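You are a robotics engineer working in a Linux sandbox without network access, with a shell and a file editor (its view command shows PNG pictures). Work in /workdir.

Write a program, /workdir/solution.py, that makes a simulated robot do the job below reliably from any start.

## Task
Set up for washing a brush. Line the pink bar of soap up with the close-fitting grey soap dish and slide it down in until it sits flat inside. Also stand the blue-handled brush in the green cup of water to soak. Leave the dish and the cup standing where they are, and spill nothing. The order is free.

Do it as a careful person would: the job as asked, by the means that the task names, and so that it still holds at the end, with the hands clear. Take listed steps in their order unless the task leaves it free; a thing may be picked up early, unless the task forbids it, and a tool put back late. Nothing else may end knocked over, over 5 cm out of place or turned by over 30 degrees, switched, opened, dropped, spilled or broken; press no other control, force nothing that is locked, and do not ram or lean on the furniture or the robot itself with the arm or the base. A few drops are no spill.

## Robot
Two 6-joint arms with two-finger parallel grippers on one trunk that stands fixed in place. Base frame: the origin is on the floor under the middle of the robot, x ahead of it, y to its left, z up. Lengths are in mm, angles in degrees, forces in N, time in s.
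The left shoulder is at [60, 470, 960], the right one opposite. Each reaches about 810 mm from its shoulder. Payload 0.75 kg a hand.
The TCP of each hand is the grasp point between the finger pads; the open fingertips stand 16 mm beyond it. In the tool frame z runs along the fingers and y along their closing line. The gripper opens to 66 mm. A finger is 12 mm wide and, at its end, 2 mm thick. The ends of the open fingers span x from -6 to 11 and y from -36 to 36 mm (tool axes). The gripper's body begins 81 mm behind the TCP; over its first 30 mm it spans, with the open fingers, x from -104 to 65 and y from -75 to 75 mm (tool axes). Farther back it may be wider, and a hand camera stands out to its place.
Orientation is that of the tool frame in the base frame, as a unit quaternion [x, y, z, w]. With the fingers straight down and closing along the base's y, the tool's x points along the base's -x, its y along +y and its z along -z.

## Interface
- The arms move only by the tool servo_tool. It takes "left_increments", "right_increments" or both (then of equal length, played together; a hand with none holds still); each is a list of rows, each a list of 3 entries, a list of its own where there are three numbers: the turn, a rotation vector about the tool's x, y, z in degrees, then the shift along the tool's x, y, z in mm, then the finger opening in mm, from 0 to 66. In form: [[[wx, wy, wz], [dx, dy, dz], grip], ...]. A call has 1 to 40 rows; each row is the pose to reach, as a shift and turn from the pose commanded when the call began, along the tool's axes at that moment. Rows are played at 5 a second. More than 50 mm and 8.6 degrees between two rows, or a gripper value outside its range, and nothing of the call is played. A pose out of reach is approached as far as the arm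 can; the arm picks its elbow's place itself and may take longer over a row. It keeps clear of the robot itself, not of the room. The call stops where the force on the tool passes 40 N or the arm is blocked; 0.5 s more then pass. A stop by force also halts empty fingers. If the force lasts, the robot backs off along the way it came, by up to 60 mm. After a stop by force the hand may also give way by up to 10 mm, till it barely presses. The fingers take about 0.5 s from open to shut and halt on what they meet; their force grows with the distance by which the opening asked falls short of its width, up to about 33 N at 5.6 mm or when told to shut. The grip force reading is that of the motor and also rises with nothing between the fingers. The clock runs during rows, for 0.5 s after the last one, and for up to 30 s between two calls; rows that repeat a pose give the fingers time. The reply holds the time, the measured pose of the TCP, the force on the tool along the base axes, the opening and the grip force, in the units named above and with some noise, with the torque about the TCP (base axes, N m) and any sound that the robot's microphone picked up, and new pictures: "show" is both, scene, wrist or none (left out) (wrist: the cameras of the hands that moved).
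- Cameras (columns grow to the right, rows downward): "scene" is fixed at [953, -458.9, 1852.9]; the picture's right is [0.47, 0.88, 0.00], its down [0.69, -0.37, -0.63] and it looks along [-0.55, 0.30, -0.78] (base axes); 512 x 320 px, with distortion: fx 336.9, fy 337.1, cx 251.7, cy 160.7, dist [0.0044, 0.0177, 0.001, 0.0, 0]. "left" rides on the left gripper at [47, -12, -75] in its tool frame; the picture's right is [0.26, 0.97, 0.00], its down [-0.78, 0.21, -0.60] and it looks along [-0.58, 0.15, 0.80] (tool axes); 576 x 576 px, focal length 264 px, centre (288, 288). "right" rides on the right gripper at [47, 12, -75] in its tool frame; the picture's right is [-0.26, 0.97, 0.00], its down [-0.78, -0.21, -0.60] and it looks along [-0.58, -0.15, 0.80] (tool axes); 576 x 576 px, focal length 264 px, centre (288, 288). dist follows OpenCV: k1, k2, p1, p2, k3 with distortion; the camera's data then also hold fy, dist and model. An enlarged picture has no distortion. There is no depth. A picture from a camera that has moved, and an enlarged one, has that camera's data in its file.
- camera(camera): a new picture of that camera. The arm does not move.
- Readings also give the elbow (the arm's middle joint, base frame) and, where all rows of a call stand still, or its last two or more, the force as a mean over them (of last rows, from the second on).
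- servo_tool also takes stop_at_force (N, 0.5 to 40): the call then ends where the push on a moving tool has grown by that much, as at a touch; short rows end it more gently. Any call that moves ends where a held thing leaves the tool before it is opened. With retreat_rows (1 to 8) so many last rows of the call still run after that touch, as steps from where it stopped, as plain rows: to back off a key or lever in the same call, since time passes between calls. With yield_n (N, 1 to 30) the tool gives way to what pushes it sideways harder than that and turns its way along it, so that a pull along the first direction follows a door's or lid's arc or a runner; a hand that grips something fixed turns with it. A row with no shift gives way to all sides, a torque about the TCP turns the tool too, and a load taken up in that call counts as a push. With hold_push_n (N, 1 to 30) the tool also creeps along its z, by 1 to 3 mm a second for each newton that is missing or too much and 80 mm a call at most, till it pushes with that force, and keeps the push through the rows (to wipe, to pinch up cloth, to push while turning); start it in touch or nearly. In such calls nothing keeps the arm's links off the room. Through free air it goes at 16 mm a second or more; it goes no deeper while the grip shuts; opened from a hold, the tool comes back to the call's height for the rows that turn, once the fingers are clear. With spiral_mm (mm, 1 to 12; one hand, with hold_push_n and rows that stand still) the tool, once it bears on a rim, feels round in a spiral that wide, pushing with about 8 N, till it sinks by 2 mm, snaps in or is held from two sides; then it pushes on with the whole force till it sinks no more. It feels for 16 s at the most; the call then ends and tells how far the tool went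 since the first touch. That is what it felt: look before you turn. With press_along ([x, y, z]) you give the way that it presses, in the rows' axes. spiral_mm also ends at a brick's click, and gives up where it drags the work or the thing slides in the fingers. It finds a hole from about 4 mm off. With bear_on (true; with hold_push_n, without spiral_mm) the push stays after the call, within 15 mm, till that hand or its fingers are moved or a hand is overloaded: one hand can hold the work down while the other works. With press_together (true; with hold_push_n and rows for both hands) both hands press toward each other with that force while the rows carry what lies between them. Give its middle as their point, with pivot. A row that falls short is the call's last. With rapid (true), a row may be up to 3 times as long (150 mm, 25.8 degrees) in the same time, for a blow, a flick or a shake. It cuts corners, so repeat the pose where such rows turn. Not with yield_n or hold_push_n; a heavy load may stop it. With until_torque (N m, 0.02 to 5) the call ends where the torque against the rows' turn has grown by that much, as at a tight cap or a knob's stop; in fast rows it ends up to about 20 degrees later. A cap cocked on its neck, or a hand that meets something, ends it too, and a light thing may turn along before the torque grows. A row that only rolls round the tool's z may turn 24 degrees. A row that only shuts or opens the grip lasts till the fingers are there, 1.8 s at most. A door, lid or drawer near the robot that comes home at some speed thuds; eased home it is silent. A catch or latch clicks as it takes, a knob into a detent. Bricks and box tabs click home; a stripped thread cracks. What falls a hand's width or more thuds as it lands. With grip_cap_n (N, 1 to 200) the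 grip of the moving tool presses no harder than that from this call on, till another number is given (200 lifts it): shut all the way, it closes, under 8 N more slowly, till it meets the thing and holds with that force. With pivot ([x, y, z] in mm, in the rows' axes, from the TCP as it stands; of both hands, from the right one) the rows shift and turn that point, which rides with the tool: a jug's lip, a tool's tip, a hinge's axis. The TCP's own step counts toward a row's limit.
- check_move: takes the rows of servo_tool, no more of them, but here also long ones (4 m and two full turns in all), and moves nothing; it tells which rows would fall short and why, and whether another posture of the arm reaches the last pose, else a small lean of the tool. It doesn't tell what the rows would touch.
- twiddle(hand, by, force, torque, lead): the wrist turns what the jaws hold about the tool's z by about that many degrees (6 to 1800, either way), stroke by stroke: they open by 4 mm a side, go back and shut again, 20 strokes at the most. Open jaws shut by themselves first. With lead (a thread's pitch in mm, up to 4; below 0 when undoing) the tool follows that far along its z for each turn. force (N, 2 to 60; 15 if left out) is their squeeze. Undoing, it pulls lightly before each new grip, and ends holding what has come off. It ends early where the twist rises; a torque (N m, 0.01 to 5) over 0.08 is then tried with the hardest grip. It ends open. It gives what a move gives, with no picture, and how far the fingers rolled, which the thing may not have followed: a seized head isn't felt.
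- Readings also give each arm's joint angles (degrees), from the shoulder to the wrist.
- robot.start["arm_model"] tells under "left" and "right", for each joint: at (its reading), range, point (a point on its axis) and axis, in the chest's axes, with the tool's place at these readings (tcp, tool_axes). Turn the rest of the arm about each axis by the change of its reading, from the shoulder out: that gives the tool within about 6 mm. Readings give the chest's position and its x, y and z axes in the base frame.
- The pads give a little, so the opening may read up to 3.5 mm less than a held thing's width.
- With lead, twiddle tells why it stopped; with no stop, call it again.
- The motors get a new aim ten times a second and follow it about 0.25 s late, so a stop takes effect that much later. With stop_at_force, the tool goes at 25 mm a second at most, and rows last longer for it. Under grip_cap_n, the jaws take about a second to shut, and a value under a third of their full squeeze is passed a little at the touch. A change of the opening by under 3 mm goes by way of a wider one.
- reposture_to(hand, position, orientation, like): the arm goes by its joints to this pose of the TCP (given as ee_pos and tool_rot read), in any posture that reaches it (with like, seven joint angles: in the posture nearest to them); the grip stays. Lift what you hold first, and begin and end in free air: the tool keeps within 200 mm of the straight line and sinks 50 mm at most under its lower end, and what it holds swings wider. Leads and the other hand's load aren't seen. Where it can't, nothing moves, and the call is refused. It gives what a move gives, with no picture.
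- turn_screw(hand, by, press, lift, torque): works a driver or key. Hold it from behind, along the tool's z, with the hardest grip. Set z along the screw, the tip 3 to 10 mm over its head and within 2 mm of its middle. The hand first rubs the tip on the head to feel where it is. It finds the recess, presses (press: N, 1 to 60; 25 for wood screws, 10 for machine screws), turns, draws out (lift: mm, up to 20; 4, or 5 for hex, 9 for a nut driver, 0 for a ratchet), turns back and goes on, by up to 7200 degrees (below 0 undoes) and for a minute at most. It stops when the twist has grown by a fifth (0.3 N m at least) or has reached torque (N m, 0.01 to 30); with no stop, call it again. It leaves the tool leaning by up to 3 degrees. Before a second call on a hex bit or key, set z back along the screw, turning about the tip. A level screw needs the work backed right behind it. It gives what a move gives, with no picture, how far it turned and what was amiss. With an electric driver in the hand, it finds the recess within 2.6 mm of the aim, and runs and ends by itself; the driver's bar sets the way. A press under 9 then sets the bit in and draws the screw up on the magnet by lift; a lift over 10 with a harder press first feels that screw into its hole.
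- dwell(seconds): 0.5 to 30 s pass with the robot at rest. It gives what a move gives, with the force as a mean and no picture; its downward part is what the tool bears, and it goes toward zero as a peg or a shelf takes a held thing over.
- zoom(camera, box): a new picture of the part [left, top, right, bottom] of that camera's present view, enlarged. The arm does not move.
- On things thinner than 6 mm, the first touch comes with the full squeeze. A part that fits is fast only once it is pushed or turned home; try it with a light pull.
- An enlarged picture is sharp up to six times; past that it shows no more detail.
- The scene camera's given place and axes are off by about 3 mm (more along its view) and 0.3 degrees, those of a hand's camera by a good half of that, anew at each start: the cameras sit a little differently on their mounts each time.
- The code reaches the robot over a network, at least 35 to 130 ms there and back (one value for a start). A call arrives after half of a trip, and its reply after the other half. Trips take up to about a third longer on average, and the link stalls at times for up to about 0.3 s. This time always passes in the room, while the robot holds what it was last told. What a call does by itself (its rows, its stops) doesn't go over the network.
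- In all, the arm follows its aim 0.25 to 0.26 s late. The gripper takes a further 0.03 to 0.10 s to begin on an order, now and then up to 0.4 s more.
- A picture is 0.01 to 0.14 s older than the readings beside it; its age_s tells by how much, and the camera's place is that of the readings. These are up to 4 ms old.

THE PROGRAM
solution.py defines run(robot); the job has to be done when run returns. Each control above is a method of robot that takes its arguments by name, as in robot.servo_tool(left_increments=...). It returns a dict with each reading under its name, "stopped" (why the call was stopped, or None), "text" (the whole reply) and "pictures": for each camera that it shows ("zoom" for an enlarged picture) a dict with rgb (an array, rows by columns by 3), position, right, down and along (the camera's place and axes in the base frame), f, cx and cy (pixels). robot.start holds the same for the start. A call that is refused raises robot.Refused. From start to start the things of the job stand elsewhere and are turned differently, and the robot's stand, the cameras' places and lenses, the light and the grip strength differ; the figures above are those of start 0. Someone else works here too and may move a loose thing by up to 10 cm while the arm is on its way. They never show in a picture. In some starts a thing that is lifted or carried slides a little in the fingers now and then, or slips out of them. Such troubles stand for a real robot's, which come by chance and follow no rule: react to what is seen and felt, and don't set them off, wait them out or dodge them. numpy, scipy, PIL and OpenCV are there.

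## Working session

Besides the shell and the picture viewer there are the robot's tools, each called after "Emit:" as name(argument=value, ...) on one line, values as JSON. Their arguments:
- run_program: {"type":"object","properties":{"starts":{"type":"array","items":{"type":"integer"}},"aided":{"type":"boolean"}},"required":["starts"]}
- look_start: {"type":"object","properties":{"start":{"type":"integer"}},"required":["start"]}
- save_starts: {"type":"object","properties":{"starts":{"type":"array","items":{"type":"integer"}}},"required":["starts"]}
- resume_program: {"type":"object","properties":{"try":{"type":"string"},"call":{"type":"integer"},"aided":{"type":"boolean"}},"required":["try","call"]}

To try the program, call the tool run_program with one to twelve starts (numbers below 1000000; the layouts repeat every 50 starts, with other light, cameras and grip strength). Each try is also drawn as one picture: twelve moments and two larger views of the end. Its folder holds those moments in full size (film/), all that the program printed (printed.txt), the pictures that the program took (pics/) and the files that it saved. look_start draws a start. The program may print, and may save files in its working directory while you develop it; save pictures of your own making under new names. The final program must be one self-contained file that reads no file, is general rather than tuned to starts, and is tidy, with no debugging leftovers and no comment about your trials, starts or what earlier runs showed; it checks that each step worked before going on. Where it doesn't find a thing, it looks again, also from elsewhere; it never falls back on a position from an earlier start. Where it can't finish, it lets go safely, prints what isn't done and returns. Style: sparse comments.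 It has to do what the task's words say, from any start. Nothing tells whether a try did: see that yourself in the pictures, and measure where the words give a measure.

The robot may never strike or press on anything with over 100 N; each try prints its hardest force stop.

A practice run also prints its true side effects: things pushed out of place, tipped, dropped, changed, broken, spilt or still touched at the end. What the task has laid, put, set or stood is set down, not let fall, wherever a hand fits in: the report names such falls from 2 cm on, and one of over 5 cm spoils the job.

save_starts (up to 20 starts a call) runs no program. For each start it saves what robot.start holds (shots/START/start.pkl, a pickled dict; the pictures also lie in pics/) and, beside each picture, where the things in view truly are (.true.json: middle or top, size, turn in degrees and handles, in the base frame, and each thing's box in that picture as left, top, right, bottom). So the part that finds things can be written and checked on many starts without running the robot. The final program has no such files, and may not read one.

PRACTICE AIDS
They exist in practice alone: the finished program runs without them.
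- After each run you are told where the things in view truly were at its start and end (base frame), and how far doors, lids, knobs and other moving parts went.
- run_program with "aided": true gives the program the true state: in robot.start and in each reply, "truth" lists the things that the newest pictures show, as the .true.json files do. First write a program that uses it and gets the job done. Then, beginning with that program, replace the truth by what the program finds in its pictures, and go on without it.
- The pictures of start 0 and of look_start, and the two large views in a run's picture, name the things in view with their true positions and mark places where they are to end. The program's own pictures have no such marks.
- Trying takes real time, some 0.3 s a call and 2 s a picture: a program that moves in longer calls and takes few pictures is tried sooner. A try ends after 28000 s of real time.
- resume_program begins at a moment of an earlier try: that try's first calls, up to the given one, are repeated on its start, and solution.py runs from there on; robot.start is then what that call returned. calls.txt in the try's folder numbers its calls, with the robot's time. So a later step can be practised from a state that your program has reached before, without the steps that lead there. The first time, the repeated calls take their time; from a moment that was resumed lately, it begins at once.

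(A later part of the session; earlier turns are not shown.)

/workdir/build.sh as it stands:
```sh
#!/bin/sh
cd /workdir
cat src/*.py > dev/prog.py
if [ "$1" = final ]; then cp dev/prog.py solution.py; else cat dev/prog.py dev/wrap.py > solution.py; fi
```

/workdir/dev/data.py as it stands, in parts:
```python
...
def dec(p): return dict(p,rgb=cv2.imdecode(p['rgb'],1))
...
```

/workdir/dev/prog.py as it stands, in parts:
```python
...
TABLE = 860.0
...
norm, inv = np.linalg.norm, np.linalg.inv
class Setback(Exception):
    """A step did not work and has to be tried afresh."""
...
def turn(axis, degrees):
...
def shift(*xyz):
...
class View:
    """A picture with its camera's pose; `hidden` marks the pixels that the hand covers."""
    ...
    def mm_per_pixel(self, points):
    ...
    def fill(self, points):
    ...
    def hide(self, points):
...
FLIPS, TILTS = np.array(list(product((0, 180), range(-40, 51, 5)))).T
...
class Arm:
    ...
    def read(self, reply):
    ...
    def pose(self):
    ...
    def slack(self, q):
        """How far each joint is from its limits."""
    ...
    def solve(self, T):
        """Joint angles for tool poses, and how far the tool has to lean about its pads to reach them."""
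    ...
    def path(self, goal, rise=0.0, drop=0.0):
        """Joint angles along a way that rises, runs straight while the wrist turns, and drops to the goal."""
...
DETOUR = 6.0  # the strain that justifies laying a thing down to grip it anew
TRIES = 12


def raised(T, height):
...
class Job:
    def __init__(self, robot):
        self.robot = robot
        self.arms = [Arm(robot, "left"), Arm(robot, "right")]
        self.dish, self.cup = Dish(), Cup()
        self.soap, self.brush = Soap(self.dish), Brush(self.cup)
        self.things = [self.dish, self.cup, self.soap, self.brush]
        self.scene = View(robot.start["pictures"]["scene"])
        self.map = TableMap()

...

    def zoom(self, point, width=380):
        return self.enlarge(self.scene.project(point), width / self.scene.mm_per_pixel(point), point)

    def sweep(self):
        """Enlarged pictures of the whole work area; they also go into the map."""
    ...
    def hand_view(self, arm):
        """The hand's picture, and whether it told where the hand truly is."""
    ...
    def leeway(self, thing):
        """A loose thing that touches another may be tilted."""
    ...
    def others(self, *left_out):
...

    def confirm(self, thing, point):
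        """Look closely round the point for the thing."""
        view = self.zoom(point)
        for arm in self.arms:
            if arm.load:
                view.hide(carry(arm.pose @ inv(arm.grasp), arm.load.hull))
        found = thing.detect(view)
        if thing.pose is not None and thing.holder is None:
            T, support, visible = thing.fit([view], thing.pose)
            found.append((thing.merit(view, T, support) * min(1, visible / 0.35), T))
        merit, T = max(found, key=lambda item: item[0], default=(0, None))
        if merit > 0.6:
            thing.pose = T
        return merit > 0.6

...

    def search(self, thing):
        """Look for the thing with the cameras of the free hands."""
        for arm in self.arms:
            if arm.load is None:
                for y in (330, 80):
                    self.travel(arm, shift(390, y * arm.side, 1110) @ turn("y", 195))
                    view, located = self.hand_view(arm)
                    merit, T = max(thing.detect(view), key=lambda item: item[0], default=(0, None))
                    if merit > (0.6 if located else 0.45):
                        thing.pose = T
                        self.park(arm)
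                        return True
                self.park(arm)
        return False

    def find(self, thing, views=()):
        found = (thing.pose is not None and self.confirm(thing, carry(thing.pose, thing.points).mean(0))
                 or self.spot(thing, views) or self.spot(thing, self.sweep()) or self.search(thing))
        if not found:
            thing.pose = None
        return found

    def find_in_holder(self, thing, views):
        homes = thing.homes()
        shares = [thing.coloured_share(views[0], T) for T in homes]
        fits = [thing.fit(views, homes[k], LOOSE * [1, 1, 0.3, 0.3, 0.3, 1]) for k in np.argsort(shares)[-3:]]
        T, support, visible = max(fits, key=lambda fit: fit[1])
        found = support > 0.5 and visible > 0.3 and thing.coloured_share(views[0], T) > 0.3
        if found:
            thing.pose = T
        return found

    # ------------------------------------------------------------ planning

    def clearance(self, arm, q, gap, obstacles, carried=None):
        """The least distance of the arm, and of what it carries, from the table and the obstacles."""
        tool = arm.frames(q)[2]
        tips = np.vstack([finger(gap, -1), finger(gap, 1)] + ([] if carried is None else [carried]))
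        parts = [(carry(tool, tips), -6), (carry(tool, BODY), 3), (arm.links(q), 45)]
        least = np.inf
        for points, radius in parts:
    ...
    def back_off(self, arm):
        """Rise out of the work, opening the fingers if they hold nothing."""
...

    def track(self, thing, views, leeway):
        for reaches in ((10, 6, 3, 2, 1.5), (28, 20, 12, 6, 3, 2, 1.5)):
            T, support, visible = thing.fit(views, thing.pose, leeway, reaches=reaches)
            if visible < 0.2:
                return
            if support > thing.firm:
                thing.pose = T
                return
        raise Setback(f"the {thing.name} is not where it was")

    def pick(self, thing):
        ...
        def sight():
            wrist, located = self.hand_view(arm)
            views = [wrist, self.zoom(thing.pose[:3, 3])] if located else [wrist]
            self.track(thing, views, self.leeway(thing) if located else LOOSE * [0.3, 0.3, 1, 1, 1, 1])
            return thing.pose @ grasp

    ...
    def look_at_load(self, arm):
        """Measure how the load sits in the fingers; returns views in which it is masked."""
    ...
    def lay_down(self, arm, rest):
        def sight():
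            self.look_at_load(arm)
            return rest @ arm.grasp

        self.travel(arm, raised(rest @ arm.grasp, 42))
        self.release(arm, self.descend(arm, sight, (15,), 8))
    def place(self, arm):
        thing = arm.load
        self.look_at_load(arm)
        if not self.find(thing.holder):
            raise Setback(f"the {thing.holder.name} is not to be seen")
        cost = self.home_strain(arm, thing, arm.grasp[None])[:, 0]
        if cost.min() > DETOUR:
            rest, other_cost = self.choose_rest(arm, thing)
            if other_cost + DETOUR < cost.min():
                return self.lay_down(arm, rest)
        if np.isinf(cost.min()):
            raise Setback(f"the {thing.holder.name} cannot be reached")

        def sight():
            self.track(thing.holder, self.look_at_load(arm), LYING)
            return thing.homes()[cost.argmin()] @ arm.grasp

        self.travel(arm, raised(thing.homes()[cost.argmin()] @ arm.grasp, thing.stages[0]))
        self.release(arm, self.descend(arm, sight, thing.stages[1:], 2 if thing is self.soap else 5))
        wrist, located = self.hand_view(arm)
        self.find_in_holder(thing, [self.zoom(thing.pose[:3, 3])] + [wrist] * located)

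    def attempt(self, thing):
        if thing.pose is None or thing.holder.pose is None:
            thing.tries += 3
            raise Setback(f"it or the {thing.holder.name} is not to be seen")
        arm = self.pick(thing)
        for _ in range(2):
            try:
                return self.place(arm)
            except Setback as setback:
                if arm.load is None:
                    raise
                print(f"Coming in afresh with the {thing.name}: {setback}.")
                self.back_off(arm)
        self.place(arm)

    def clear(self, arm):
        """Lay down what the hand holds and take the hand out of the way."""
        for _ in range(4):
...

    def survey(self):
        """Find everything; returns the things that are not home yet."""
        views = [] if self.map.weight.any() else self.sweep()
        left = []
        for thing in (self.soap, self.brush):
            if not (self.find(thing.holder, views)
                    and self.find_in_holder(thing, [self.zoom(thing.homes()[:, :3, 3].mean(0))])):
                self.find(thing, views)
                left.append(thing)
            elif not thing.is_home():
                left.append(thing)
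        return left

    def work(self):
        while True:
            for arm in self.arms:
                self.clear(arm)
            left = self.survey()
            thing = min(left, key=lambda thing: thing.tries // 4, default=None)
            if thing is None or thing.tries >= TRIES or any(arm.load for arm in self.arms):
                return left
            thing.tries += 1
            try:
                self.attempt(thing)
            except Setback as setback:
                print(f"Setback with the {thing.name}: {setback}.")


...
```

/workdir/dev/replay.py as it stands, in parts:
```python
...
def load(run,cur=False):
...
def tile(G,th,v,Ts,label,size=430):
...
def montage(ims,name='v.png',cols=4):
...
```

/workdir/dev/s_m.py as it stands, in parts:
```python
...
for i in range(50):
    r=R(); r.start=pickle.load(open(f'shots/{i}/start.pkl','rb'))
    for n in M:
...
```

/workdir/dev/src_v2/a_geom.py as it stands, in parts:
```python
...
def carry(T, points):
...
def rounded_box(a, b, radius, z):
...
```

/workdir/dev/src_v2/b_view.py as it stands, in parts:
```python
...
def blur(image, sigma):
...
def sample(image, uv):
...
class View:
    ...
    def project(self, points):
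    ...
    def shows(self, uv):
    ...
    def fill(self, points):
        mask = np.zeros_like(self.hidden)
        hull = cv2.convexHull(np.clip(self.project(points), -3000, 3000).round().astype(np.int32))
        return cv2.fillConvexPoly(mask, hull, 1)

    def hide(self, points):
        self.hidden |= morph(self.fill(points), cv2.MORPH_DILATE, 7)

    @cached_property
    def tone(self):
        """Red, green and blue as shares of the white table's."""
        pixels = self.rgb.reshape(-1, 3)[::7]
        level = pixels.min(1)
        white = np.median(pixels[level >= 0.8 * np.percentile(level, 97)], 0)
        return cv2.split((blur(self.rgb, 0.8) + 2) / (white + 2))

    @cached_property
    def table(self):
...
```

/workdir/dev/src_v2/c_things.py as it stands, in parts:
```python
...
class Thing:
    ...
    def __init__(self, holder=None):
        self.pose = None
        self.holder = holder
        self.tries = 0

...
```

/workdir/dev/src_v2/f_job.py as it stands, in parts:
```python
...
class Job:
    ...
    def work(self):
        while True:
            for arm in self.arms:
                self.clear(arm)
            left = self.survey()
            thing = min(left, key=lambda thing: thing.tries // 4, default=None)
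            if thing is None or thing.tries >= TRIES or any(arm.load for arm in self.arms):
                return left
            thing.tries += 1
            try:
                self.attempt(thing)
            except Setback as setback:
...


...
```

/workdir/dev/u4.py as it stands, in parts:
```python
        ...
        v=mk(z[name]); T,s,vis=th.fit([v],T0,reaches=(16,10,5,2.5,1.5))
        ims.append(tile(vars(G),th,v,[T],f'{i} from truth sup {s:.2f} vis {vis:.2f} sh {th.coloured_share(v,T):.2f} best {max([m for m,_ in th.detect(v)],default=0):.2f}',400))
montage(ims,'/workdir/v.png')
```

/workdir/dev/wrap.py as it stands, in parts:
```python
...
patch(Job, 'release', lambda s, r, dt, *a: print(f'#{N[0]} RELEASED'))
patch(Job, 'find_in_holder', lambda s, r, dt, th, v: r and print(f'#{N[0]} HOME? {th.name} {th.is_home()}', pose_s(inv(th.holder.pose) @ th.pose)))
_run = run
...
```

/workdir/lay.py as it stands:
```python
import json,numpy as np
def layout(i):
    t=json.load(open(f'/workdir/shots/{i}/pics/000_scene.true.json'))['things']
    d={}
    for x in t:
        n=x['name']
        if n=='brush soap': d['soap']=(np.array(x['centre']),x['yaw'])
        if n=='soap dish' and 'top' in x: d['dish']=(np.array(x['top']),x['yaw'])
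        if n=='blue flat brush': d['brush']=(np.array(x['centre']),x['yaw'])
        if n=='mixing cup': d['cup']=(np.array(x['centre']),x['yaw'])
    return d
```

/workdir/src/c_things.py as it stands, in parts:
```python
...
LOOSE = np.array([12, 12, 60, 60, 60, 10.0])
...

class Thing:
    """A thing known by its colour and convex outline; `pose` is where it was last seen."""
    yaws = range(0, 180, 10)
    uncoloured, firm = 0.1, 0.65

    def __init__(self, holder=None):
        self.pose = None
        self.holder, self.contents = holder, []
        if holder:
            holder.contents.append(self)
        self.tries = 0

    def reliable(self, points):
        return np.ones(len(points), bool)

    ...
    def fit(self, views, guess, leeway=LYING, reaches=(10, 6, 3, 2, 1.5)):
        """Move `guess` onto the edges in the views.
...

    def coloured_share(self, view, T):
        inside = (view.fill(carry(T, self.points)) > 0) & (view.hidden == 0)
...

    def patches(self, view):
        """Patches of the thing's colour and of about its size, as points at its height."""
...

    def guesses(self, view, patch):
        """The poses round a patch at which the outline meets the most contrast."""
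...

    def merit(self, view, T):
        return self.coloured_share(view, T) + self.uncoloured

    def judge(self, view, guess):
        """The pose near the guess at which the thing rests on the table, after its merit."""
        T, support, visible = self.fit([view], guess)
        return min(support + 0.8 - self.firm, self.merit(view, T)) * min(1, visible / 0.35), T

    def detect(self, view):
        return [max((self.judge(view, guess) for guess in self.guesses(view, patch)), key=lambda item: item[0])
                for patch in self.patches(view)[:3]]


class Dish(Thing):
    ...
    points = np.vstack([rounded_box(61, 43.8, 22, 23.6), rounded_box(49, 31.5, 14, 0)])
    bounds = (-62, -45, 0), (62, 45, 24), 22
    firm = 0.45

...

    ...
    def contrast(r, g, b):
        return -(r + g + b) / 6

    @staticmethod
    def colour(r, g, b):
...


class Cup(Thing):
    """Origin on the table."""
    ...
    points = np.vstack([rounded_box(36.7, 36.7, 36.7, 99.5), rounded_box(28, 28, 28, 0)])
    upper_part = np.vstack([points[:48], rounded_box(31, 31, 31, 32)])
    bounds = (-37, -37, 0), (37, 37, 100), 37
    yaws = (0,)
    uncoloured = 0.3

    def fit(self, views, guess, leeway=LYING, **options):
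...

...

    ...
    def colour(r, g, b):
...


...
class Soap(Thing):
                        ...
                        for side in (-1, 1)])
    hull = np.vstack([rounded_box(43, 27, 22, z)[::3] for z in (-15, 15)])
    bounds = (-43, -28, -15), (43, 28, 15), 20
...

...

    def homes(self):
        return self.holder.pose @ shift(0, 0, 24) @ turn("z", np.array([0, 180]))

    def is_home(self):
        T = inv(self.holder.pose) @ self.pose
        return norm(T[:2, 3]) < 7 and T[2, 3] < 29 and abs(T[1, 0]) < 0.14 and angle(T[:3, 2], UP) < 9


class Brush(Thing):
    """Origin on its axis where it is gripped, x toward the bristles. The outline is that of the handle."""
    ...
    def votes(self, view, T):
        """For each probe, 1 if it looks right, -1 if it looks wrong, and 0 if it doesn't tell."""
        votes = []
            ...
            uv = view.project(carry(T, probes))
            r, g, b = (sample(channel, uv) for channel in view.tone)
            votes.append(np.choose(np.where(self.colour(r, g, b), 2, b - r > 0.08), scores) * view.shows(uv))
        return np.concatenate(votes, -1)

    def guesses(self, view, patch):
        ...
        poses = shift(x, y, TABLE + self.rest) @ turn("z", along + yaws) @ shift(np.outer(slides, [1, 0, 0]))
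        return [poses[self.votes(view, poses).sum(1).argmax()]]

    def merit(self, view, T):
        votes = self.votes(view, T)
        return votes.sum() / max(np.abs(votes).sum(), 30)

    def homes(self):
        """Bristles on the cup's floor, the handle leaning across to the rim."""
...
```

View /workdir/w.png

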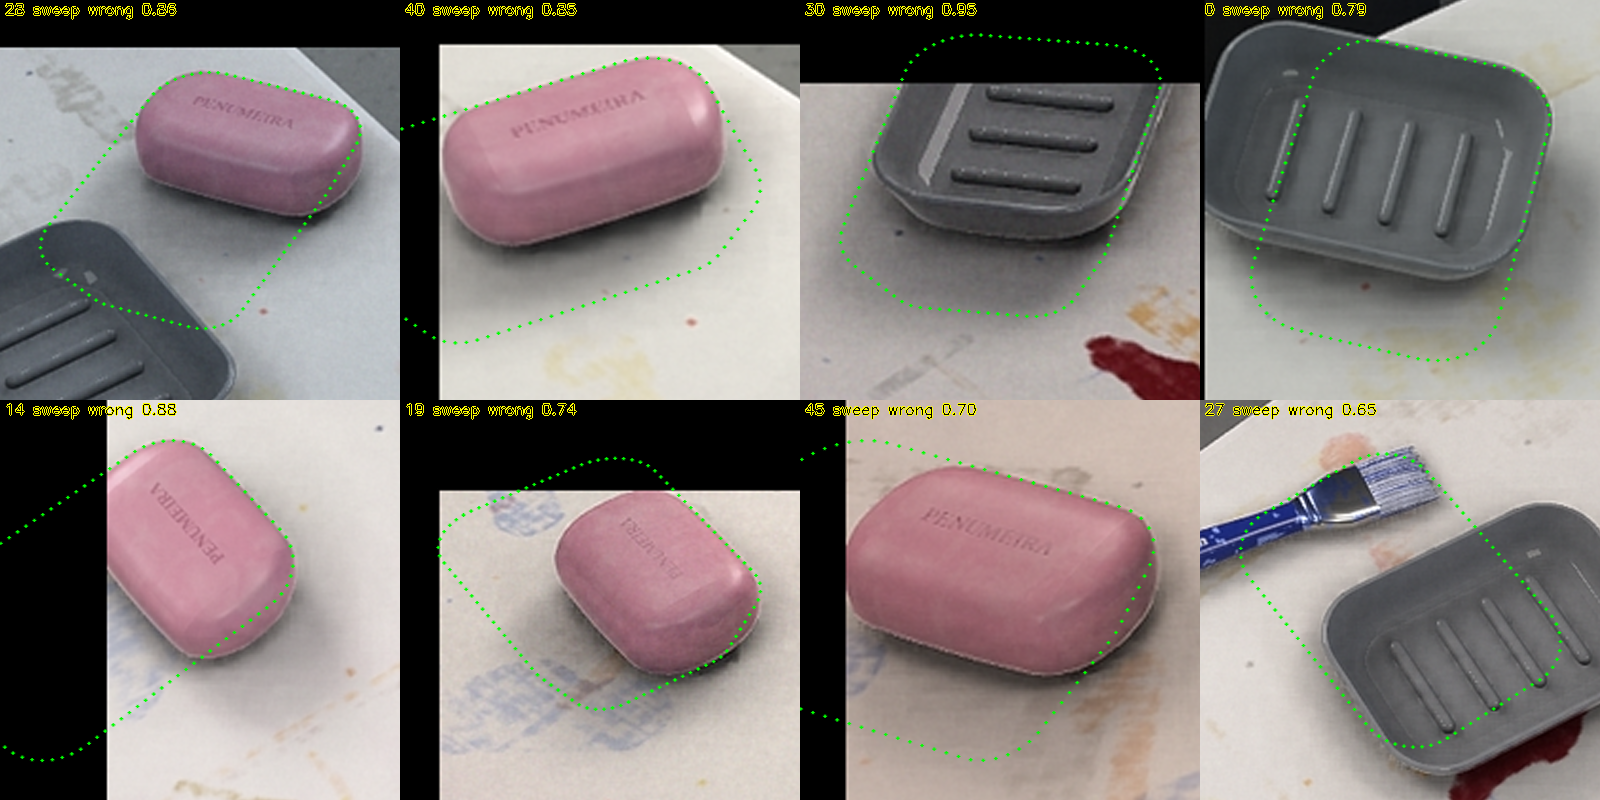

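```bash
cd /workdir && cat > dev/ed.py <<'EOF'
class Ed:
    def __init__(s,p): s.p='/workdir/src/'+p; s.s=open(s.p).read()
    def rep(s,a,b):
        assert s.s.count(a)==1,(s.s.count(a),a); s.s=s.s.replace(a,b); return s
    def between(s,a,b,new):
        assert s.s.count(a)==1,(s.s.count(a),a); i=s.s.index(a); j=s.s.index(b,i); s.s=s.s[:i]+new+s.s[j:]; return s
    def save(s): open(s.p,'w').write(s.s)
EOF
python - <<'EOF'
import sys; sys.path.insert(0,'dev')
from ed import Ed
e=Ed('c_things.py')
e.between('    def coloured_share(self, view, T):','    def patches(','''    def merit(self, view, T):
        """The share of the thing's core that shows its colour."""
        uv = view.project(carry(T, self.core))
        seen = view.shows(uv)
        return (self.colour(*view.tone_at(uv)) & seen).sum(-1) / np.maximum(seen.sum(-1), 8)

''')
e.rep('''    def merit(self, view, T):
        return self.coloured_share(view, T) + self.uncoloured

''','')
e.rep('''        self.holder, self.contents = holder, []
        if holder:
            holder.contents.append(self)
''','''        self.holder = holder
''')
e.rep("    uncoloured, firm = 0.1, 0.65\n","    firm = 0.65\n")
e.rep("    uncoloured = 0.3\n","")
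e.rep("    bounds = (-62, -45, 0), (62, 45, 24), 22\n","    core = rounded_box(57, 40, 19, 23)\n    bounds = (-62, -45, 0), (62, 45, 24), 22\n")
e.rep("    upper_part =","    core = np.vstack([rounded_box(33, 33, 33, 95), rounded_box(25, 25, 25, 8)])\n    upper_part =")
e.rep("    hull = np.vstack([rounded_box(43, 27","    core = 0.8 * points[::7]\n    hull = np.vstack([rounded_box(43, 27")
e.rep("r, g, b = (sample(channel, uv) for channel in view.tone)","r, g, b = view.tone_at(uv)")
e.rep("        return -(r + g + b) / 6\n","        return (blur(r + g + b, 6) - r - g - b) / 5\n")
e.save()
e=Ed('b_view.py') if 'def tone' in open('src/b_view.py').read() else Ed('a_geom.py')
e.rep('''    @cached_property
    def table(self):''','''    def tone_at(self, uv):
        return [sample(channel, uv) for channel in self.tone]

    @cached_property
    def table(self):''').save()
EOF
./build.sh; cd dev; sed -i 's/th.coloured_share(v,T)/th.merit(v,T)/' u4.py; time python u3.py
```

```text
 6 | brush sweep 0.00/0.88 zoom 1.00/0.00
11 | cup sweep 0.71/0.00 zoom 0.71/0.00
17 | cup sweep 0.80/0.00 zoom 0.80/0.00
21 | brush sweep 1.00/0.94 zoom 1.00/0.00
22 | dish sweep 1.00/0.97 zoom 1.00/0.59
26 | brush sweep 1.00/0.23 zoom 0.85/0.00
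29 | cup sweep 0.56/0.00 zoom 0.57/0.00
31 | brush sweep 0.97/0.00 zoom 0.88/0.00
33 | dish sweep 1.00/0.86 zoom 1.00/0.21
34 | cup sweep 0.68/0.00 zoom 0.62/0.00
35 | dish sweep 0.40/1.00 zoom 1.00/0.00
39 | cup sweep 0.54/0.00 zoom 0.50/0.00
41 | dish sweep 1.00/0.97 zoom 1.00/0.00
42 | cup sweep 0.86/0.00 zoom 0.83/0.00
44 | cup sweep 0.67/0.00 zoom 0.60/0.00
47 | cup sweep 1.00/0.23 zoom 0.80/0.00 | dish sweep 1.00/0.88 zoom 1.00/0.00
48 | dish sweep 1.00/1.00 zoom 1.00/0.00
real	1m11.264s
user	1m10.941s
sys	0m0.672s
```

```bash
cd /workdir/dev && python u4.py cup 39 29 44 47 && cp ../v.png ../w0.png && python u4.py dish 35s 48s 22s 41s && python -c "
import cv2,numpy as np
cv2.imwrite('../v.png',np.vstack([cv2.imread('../w0.png'),cv2.imread('../v.png')]))"
```

```text
(no output)
```

View /workdir/v.png

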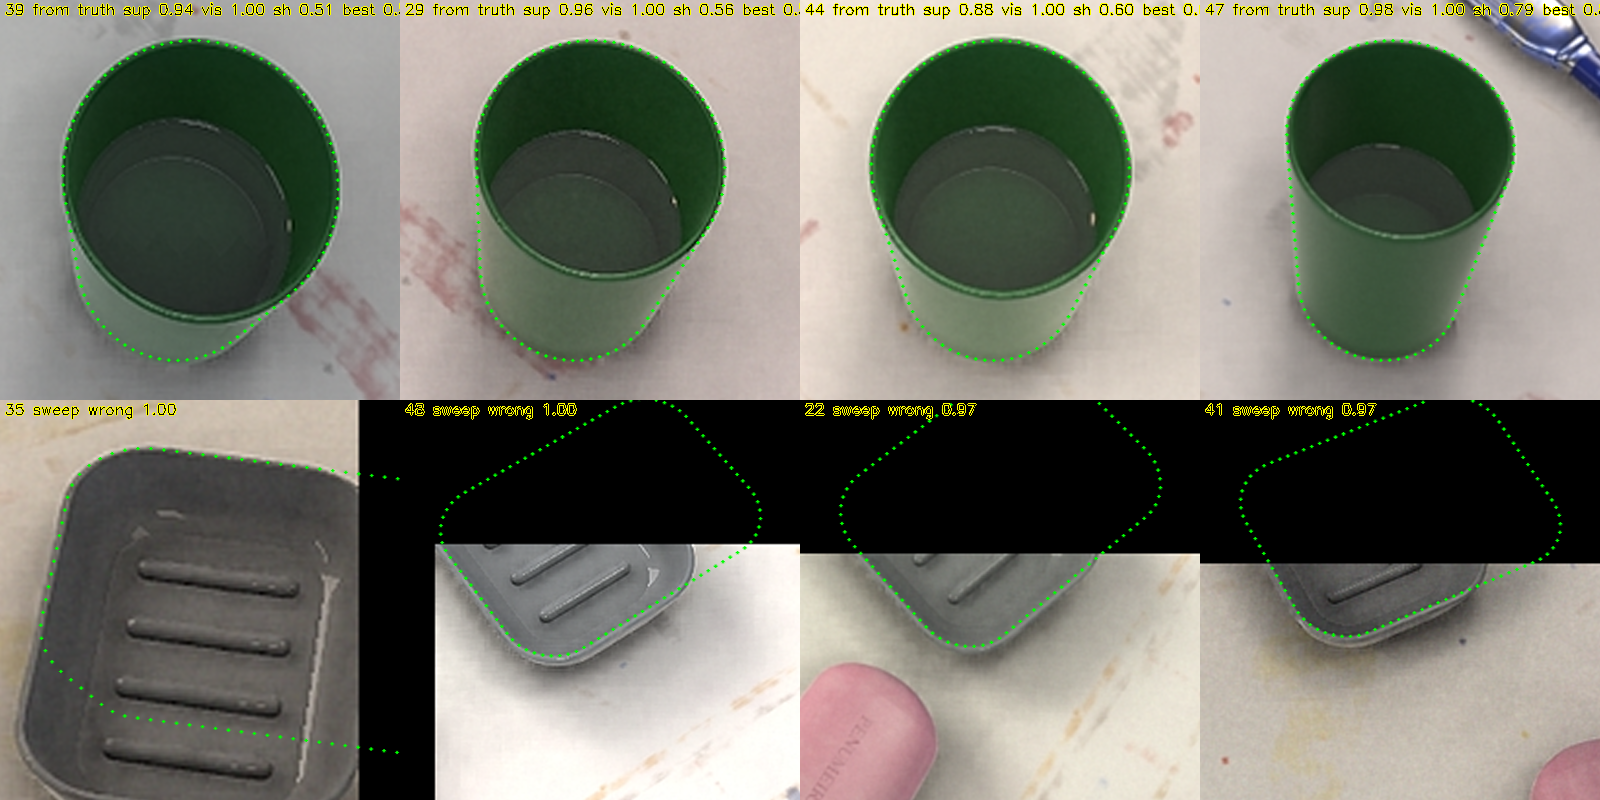

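```bash
cd /workdir && python - <<'EOF'
import sys; sys.path.insert(0,'dev')
from ed import Ed
e=Ed('c_things.py')
e.rep("    firm = 0.65\n","    uncoloured, firm = 0, 0.65\n")
e.rep("    yaws = (0,)\n","    yaws, uncoloured = [0], 0.4\n")
e.rep('''        return (self.colour(*view.tone_at(uv)) & seen).sum(-1) / np.maximum(seen.sum(-1), 8)''','''        return (self.colour(*view.tone_at(uv)) & seen).sum(-1) / np.maximum(seen.sum(-1), 8) + self.uncoloured''')
e.rep('''    def reliable(self, points):
        return np.ones''','''    def middle(self, T):
        return T[:3] @ np.r_[np.mean(self.bounds[:2], 0), 1]

    def reliable(self, points):
        return np.ones''')
e.rep('''    def is_home(self):
        T = inv(self.holder.pose) @ self.pose
        return norm(T[:2, 3]) < 7''','''    def pose_in_holder(self, views):
        T, support, visible = self.fit(views, self.homes()[0], LOOSE * [1, 1, 0.3, 0.3, 0.3, 1])
        return T if support > 0.5 and visible > 0.3 and self.merit(views[0], T) > 0.5 else None

    def is_home(self):
        T = inv(self.holder.pose) @ self.pose
        return norm(T[:2, 3]) < 7''')
e.between('''    def homes(self):
        """Bristles''','    def is_home(self):\n        T = inv(self.holder.pose) @ self.pose\n        down','''    def homes(self, pitch=72, tip=11):
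        """Bristles on the cup's floor, the handle leaning across to the rim."""
        return (self.holder.pose @ turn("z", np.arange(0, 360, 10)) @ shift(tip, 0, 7) @ turn("y", pitch)
                @ shift(-self.TIP, 0, 0))

    def pose_in_holder(self, views):
        """It stands in the cup if its blue shows in the cup's mouth."""
        mouth = carry(self.holder.pose, rounded_box(33, 33, 33, 99))
        blue = [(self.colour(*view.tone) & (view.fill(mouth) > view.hidden)).sum() * view.mm_per_pixel(mouth[0]) ** 2
                for view in views]
        poses = self.homes(64, 23)
        return poses[sum(self.votes(view, poses)[2].sum(1) for view in views).argmax()] if max(blue) > 100 else None

''')
i=e.s.index('    def is_home(self):\n        T = inv(self.holder.pose) @ self.pose\n        down')
e.s=e.s[:i]+'''    def is_home(self):
        return self.pose[2, 0] < -0.7


'''
e.rep('''        """For each probe, 1 if it looks right, -1 if it looks wrong, and 0 if it doesn't tell."""''','''        """For the probes of each kind, 1 if one looks right, -1 if it looks wrong, and 0 if it doesn't tell."""''')
e.rep("        return np.concatenate(votes, -1)\n","        return votes\n")
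e.rep("poses[self.votes(view, poses).sum(1).argmax()]","poses[np.hstack(self.votes(view, poses)).sum(1).argmax()]")
e.rep("        votes = self.votes(view, T)\n","        votes = np.hstack(self.votes(view, T))\n")
e.save()

e=Ed('f_job.py')
e.rep("self.things = [self.dish, self.cup, self.soap, self.brush]","self.things = [self.cup, self.dish, self.soap, self.brush]")
e.rep("def zoom(self, point, width=380):","def zoom(self, point, width=400):")
e.between('    def confirm(self, thing, point):','    def search(self','''    def mask_cup(self, thing, view):
        """The cup is tall enough to hide the things on the table."""
        if thing is not self.cup and self.cup.pose is not None:
            view.hide(carry(self.cup.pose, self.cup.upper_part))
        return view

    def confirm(self, thing, point):
        """Look closely round the point for the thing."""
        for _ in range(2):
            view = self.mask_cup(thing, self.zoom(point))
            for arm in self.arms:
                if arm.load:
                    view.hide(carry(arm.pose @ inv(arm.grasp), arm.load.hull))
            found = thing.detect(view)
            if thing.pose is not None and thing.holder is None:
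                found.append(thing.judge(view, thing.pose))
            merit, T = best_of(found)
            if merit < 0.3 or norm(thing.middle(T) - point) < 35:
                break
            point = thing.middle(T)
        if merit > SURE:
            thing.pose = T
        return merit > SURE

    def spot(self, thing, views):
        found = [item for view in views for item in thing.detect(self.mask_cup(thing, view))]
        found.sort(key=lambda item: -item[0])
        return any(self.confirm(thing, thing.middle(T)) for merit, T in found[:4] if merit > 0.2)

''')
e.rep('''                    merit, T = max(thing.detect(view), key=lambda item: item[0], default=(0, None))
                    if merit > (0.6 if located else 0.45):''','''                    merit, T = best_of(thing.detect(self.mask_cup(thing, view)))
                    if merit > (SURE if located else 0.5):''')
e.rep("self.confirm(thing, carry(thing.pose, thing.points).mean(0))","self.confirm(thing, thing.middle(thing.pose))")
e.between('    def find_in_holder(self','    # ------------------------------------------------------------ planning','''    def find_in_holder(self, thing, views=()):
        view = self.zoom(thing.holder.middle(thing.holder.pose))
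        T = thing.pose_in_holder([view, *views])
        if T is not None:
            thing.pose = T
        out_of_sight = view.shows(view.project(carry(thing.holder.pose, thing.holder.core))).mean() < 0.4
        return T is not None or out_of_sight and thing.pose is not None and thing.is_home()

''')
e.rep('''TRIES = 12
''','''SURE = 0.65  # the merit from which a thing counts as seen
TRIES = 12
''')
e.rep('''    def track(self, thing, views, leeway):
''','''    def track(self, thing, views, leeway):
        views = [self.mask_cup(thing, view) for view in views]
''')
e.rep('''            views = [wrist, self.zoom(thing.pose[:3, 3])] if located else [wrist]
            self.track(thing, views, self.leeway(thing) if located else LOOSE * [0.3, 0.3, 1, 1, 1, 1])
''','''            views = [wrist, self.zoom(thing.middle(thing.pose))] if located else [wrist]
            self.track(thing, views, self.leeway(thing) if located else LOOSE * [0.3, 0.3, 1, 1, 1, 1])
            if max(thing.merit(view, thing.pose) for view in views) < 0.5:
                raise Setback("it looks different from close by")
''')
e.rep('''        self.look_at_load(arm)
        if not self.find(thing.holder):
            raise Setback(f"the {thing.holder.name} is not to be seen")
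''','''        self.look_at_load(arm)
        self.confirm(thing.holder, thing.holder.middle(thing.holder.pose))
''')
e.rep("        self.find_in_holder(thing, [self.zoom(thing.pose[:3, 3])] + [wrist] * located)","        self.find_in_holder(thing, [wrist] * located)")
e.rep('''                self.back_off(arm)
        self.place(arm)
''','''                self.back_off(arm)
                if not self.find(thing.holder):
                    raise
        self.place(arm)
''')
e.between('    def survey(self):','    def work(self)','''    def survey(self):
        """Find everything; returns the things that are not home yet."""
        views = []
        if not self.map.weight.any():
            views = self.sweep()
            for arm in self.arms:
                self.hand_view(arm)
        for holder in (self.cup, self.dish):
            self.find(holder, views)
        left = []
        for thing in (self.soap, self.brush):
            if thing.holder.pose is None or not self.find_in_holder(thing):
                self.find(thing, views)
                left.append(thing)
            elif not thing.is_home():
                left.append(thing)
        return left

''')
e.save()
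e=Ed('c_things.py')
e.rep('''        return [max((self.judge(view, guess) for guess in self.guesses(view, patch)), key=lambda item: item[0])
                for patch in self.patches(view)[:3]]''','''        return [best_of([self.judge(view, guess) for guess in self.guesses(view, patch)])
                for patch in self.patches(view)[:3]]''')
e.rep('''class Thing:
''','''def best_of(found):
    return max(found, key=lambda item: item[0], default=(0, None))


class Thing:
''').save()
EOF
sed -i 's/lambda s, r, dt, th, v: r and print/lambda s, r, dt, th, *v: r and print/' dev/wrap.py
./build.sh; cd dev; cat > u6.py <<'EOF'
# brush-in-cup check on logged zooms of earlier runs
import sys,pickle,re,glob; sys.path.insert(0,'/workdir/dev')
from data import *
import prog as G
from replay import tile,montage
ims=[]
for run in sys.argv[1:]:
    log=pickle.load(open(f'/workdir/runs/{run}/log.pkl','rb')); txt=open(f'/workdir/runs/{run}/dev.txt').read()
    m=re.findall(r'#(\d+) detect cup \[\([\d.]+, \[([-\d.]+), ([-\d.]+)\]',txt)
    for n,x,y in (m[-1],m[len(m)//2]):
        cup=G.Cup(); cup.pose=G.shift(float(x),float(y),860); b=G.Brush(cup)
        v=G.View(dec(log[int(n)][2]['pictures']['zoom'])); T=b.pose_in_holder([v])
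        mouth=G.carry(cup.pose,G.rounded_box(33,33,33,99)); a=(b.colour(*v.tone)&(v.fill(mouth)>0)).sum()*v.mm_per_pixel(mouth[0])**2
        print(run,n,round(a),round(G.best_of(cup.detect(v))[0],2),end=' | ')
        if T is not None and (n,x,y)==m[-1]: ims.append(tile(vars(G),b,v,[T],run,330))
    print()
montage(ims,'/workdir/v.png')
EOF
python u6.py 010_start{1,2,3,5,6,7,9,12}
```

```text
010_start1 261 386 1.12 | 010_start1 157 0 1.15 | 
010_start2 114 626 1.09 | 010_start2 67 0 1.12 | 
010_start3 315 477 1.11 | 010_start3 178 479 1.1 | 
010_start5 122 516 1.15 | 010_start5 11 0 1.15 | 
010_start6 156 409 1.11 | 010_start6 89 0 1.15 | 
010_start7 230 468 1.11 | 010_start7 122 468 1.11 | 
010_start9 153 389 1.11 | 010_start9 65 0 1.15 | 
010_start12 107 407 1.13 | 010_start12 61 0 1.15 | 
```

View /workdir/v.png

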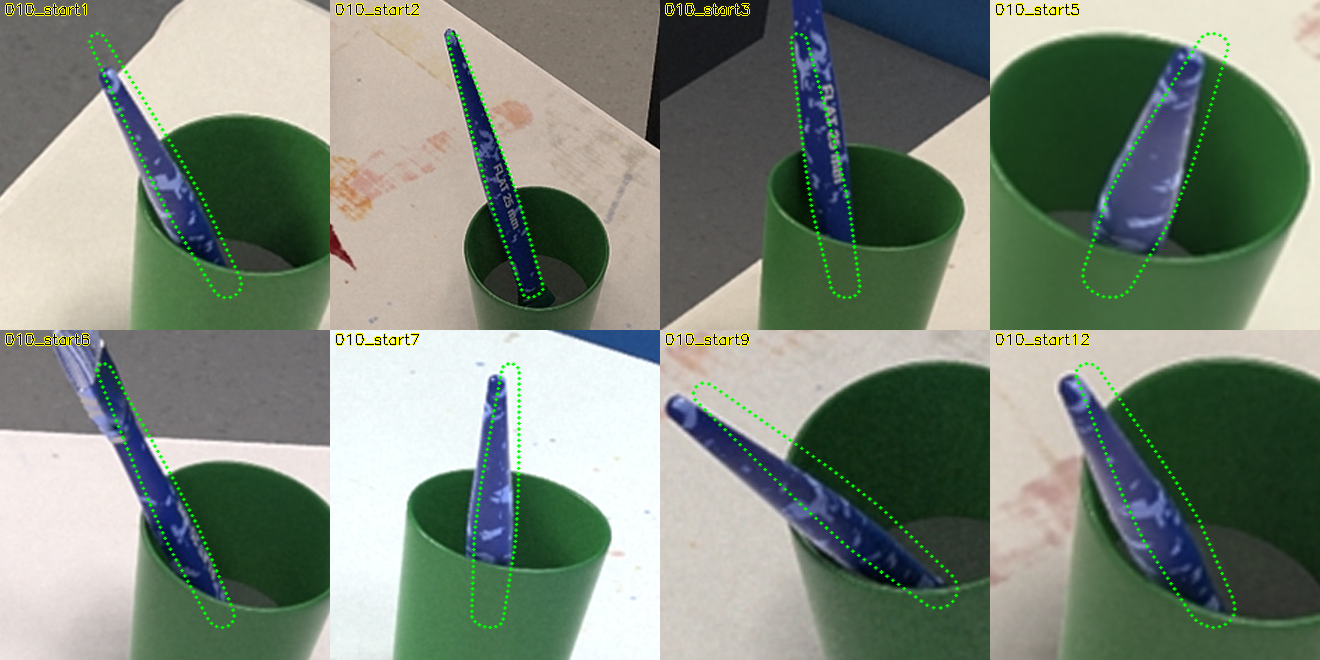

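```bash
cd /workdir && sed -i 's/thing.tries \/\/ 4/thing.tries \/\/ 8/' src/f_job.py && ./build.sh && python dev/t4.py 0 4 8 11 12 17 18 21 23 29 35 36 42 48 49 2>&1 | cut -c1-230
```

```text
 0 | soap r F tilt  -5 pick  0.0 lean  0 home  0.0 lean  0 [79. -1. 75. -8.] 0.0s | brush r F tilt  40 pick  2.9 lean  2 home  inf lean 90 [  31.  180.   10. -152.] 5.0s
 4 | soap r F tilt -35 pick  0.0 lean  0 home  2.0 lean  1 [  36.  -30.   65. -120.] 0.0s | brush l   tilt   0 pick  6.7 lean  0 home  0.0 lean  0 [87. 80. 68. 68.] 1.5s
 8 | soap r   tilt -35 pick  0.0 lean  0 home  1.8 lean  0 [ 36.  22.  58. 140.] 0.0s | brush l   tilt  -5 pick  6.9 lean  0 home  0.0 lean  0 [ 85. -73.  94. -61.] 3.5s
11 | soap it cannot be reached | brush l   tilt -15 pick  2.1 lean  3 home  0.7 lean  0 [  89. -127.   44.  -42.] 0.1s
12 | soap r   tilt -15 pick  0.1 lean  0 home  0.1 lean  0 [  53.  -11.   71. -131.] 0.0s | brush l F tilt  10 pick  1.9 lean  2 home  0.5 lean  0 [  97.   90.   76. -123.] 0.1s
17 | soap r   tilt   0 pick  0.0 lean  0 home  0.1 lean  0 [55. -0. 81. 13.] 0.0s | brush l F tilt  -5 pick  0.0 lean  0 home  0.0 lean  0 [ 76. -67.  87. 109.] 0.1s
18 | soap r   tilt -30 pick  0.2 lean  0 home  1.9 lean  1 [ 36.  26.  69. 121.] 0.0s | brush l F tilt   5 pick  0.2 lean  0 home  0.1 lean  0 [ 125.  125.   41. -141.] 0.1s
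21 | soap r F tilt -35 pick  0.0 lean  0 home  5.8 lean  7 [ 36. -36.  76. -93.] 4.1s | brush l   tilt  10 pick  0.0 lean  0 home  0.0 lean  0 [ 74.  65.  35. 101.] 0.1s
23 | soap r F tilt -15 pick  0.0 lean  0 home  inf lean 18 [  36.  -16.   67. -101.] 3.9s | brush l   tilt   0 pick  0.2 lean  0 home  0.0 lean  0 [ 102. -106.   34.  -59.] 0.1s
29 | soap r   tilt -25 pick  0.0 lean  0 home  inf lean 44 [36. 31. 38. 87.] 7.3s | brush l   tilt -10 pick  1.0 lean  0 home  0.0 lean  0 [ 99. -80.  91. -54.] 0.1s
35 | soap r F tilt -25 pick  0.2 lean  0 home 16.2 lean 13 [ 36. -26.  73. -92.] 5.2s | brush l   tilt   0 pick  0.3 lean  0 home  0.0 lean  0 [119. 108.  41.  52.] 0.1s
36 | soap r   tilt -35 pick  0.0 lean  0 home  4.5 lean  6 [ 36.  34.  67. 108.] 7.2s | brush l   tilt  10 pick  0.0 lean  0 home  0.0 lean  0 [ 77. -60.  91. -69.] 0.1s
42 | soap r   tilt  -5 pick  0.0 lean  0 home  inf lean 19 [36.  5. 70. 92.] 8.9s | brush l   tilt  10 pick  0.0 lean  0 home  0.0 lean  0 [ 79. -68.  57. -85.] 0.1s
48 | soap r F tilt -30 pick 12.2 lean 11 home  1.8 lean  1 [  36.  -22.   65. -132.] 1.5s | brush l F tilt  25 pick  3.0 lean  4 home  3.3 lean  0 [  85.  101.   86. -127.] 0.8s
49 | soap r F tilt  15 pick  0.0 lean  0 home  0.0 lean  0 [56.  1. 65. -2.] 0.0s | brush l F tilt   5 pick  0.6 lean  0 home  0.1 lean  0 [ 123.   91.   69. -130.] 0.1s
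```

```bash
cd /workdir && cat > dev/u7.py <<'EOF'
import sys,pickle,time; sys.path.insert(0,'dev'); sys.path.insert(0,'.')
from prog import *
from lay import layout
np.set_printoptions(precision=0,suppress=True,linewidth=250,floatmode='fixed')
class R: pass
i=int(sys.argv[1]); r=R(); r.start=pickle.load(open(f'shots/{i}/start.pkl','rb')); J=Job(r); L=layout(i)
for th in J.things:
    p,y=L[th.name]; th.pose=shift(p[0],p[1],TABLE+th.rest)@turn('z',y)@shift(-20*(th.name=='brush'),0,0)
th=getattr(J,sys.argv[2]); arm=J.arms['lr'.index(sys.argv[3])]
poses=(th.homes()[0] if sys.argv[4]=='home' else th.pose)@th.grasps
print('tilt',TILTS*1.)
for h in (0,33):
    q,lean=arm.solve(raised(poses,h)); print('lean',lean); print('slack',arm.slack(q)[:,[0,1,3,4,5]].min(1))
    print('floor',J.clearance(arm,q,th.opening,[]))
    for o in J.others(th): print(o.name,J.clearance(arm,q,th.opening,[o]))
EOF
python dev/u7.py 11 soap l home
```

```text
tilt [-40. -35. -30. -25. -20. -15. -10.  -5.   0.   5.  10.  15.  20.  25.  30.  35.  40.  45.  50. -40. -35. -30. -25. -20. -15. -10.  -5.   0.   5.  10.  15.  20.  25.  30.  35.  40.  45.  50.]
lean [82. 77. 72. 67. 62. 57. 52. 47. 42. 37. 32. 27. 22. 17. 12.  7.  2.  0.  0.  0.  5. 10. 15. 20. 25. 30. 35. 40. 45. 50. 55. 60. 65. 70. 75. 80. 85. 90.]
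slack [ 8.  8.  8.  8.  8.  9.  9.  9.  9.  9.  9.  9.  9.  9.  9.  9.  9. 12. 15.  9.  9.  9.  9.  8.  7.  6.  5.  5.  4.  4.  4.  4.  4.  4.  4.  4.  5.  5.]
floor [29. 30. 30. 31. 31. 31. 32. 32. 32. 33. 34. 35. 36. 37. 38. 38. 38. 32. 23. 27. 27. 28. 28. 28. 27. 27. 27. 26. 26. 26. 26. 27. 27. 27. 27. 27. 27. 28.]
cup [ 29.  28.  25.  22.  20.  18.  15.  13.  12.  10.   8.   7.   5.   3.   2.  -0.  -2.  -6. -12.  -3.  -1.   1.   3.   5.   7.   9.  11.  13.  15.  18.  19.  21.  24.  26.  27.  27.  27.  28.]
dish [-5. -4. -3. -2. -3. -3. -4. -4. -5. -6. -5. -5. -5. -5. -5. -5. -6. -6. -6. -6. -6. -5. -5. -4. -3. -3. -4. -4. -4. -4. -5. -5. -5. -5. -6. -5. -6. -5.]
brush [29. 30. 30. 31. 31. 31. 32. 32. 32. 33. 34. 35. 36. 37. 38. 38. 38. 32. 23. 13. 14. 14. 14. 14. 14. 14. 13. 13. 13. 13. 13. 13. 13. 13. 13. 14. 14. 15.]
lean [83. 78. 73. 68. 63. 58. 53. 48. 43. 38. 33. 28. 23. 18. 13.  8.  3.  0.  0.  2.  7. 12. 16. 21. 26. 31. 36. 41. 47. 52. 57. 62. 67. 72. 77. 82. 87. 92.]
slack [11. 11. 11. 11. 11. 11. 11. 11. 11. 12. 12. 12. 12. 12. 12. 12. 12. 14. 17. 12. 11. 10.  8.  7.  6.  6.  5.  5.  4.  4.  4.  4.  4.  4.  4.  5.  5.  6.]
floor [59. 60. 60. 61. 61. 61. 62. 62. 62. 63. 64. 65. 66. 67. 68. 68. 68. 65. 56. 56. 56. 56. 56. 56. 56. 56. 55. 55. 55. 55. 55. 55. 55. 55. 55. 56. 56. 57.]
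cup [44. 41. 38. 36. 34. 32. 30. 28. 26. 25. 24. 23. 22. 20. 19. 18. 17. 14.  4. 16. 17. 18. 19. 20. 22. 23. 25. 26. 28. 30. 33. 35. 38. 38. 37. 35. 34. 32.]
dish [12. 13. 14. 15. 16. 16. 17. 17. 18. 19. 20. 22. 23. 24. 25. 26. 26. 27. 27. 27. 26. 26. 25. 25. 24. 23. 23. 22. 22. 22. 22. 22. 21. 21. 20. 19. 18. 17.]
brush [59. 59. 59. 59. 59. 59. 59. 59. 59. 60. 61. 62. 62. 63. 63. 64. 64. 62. 54. 42. 43. 43. 43. 43. 43. 42. 42. 41. 41. 42. 42. 42. 42. 42. 42. 42. 43. 44.]
```

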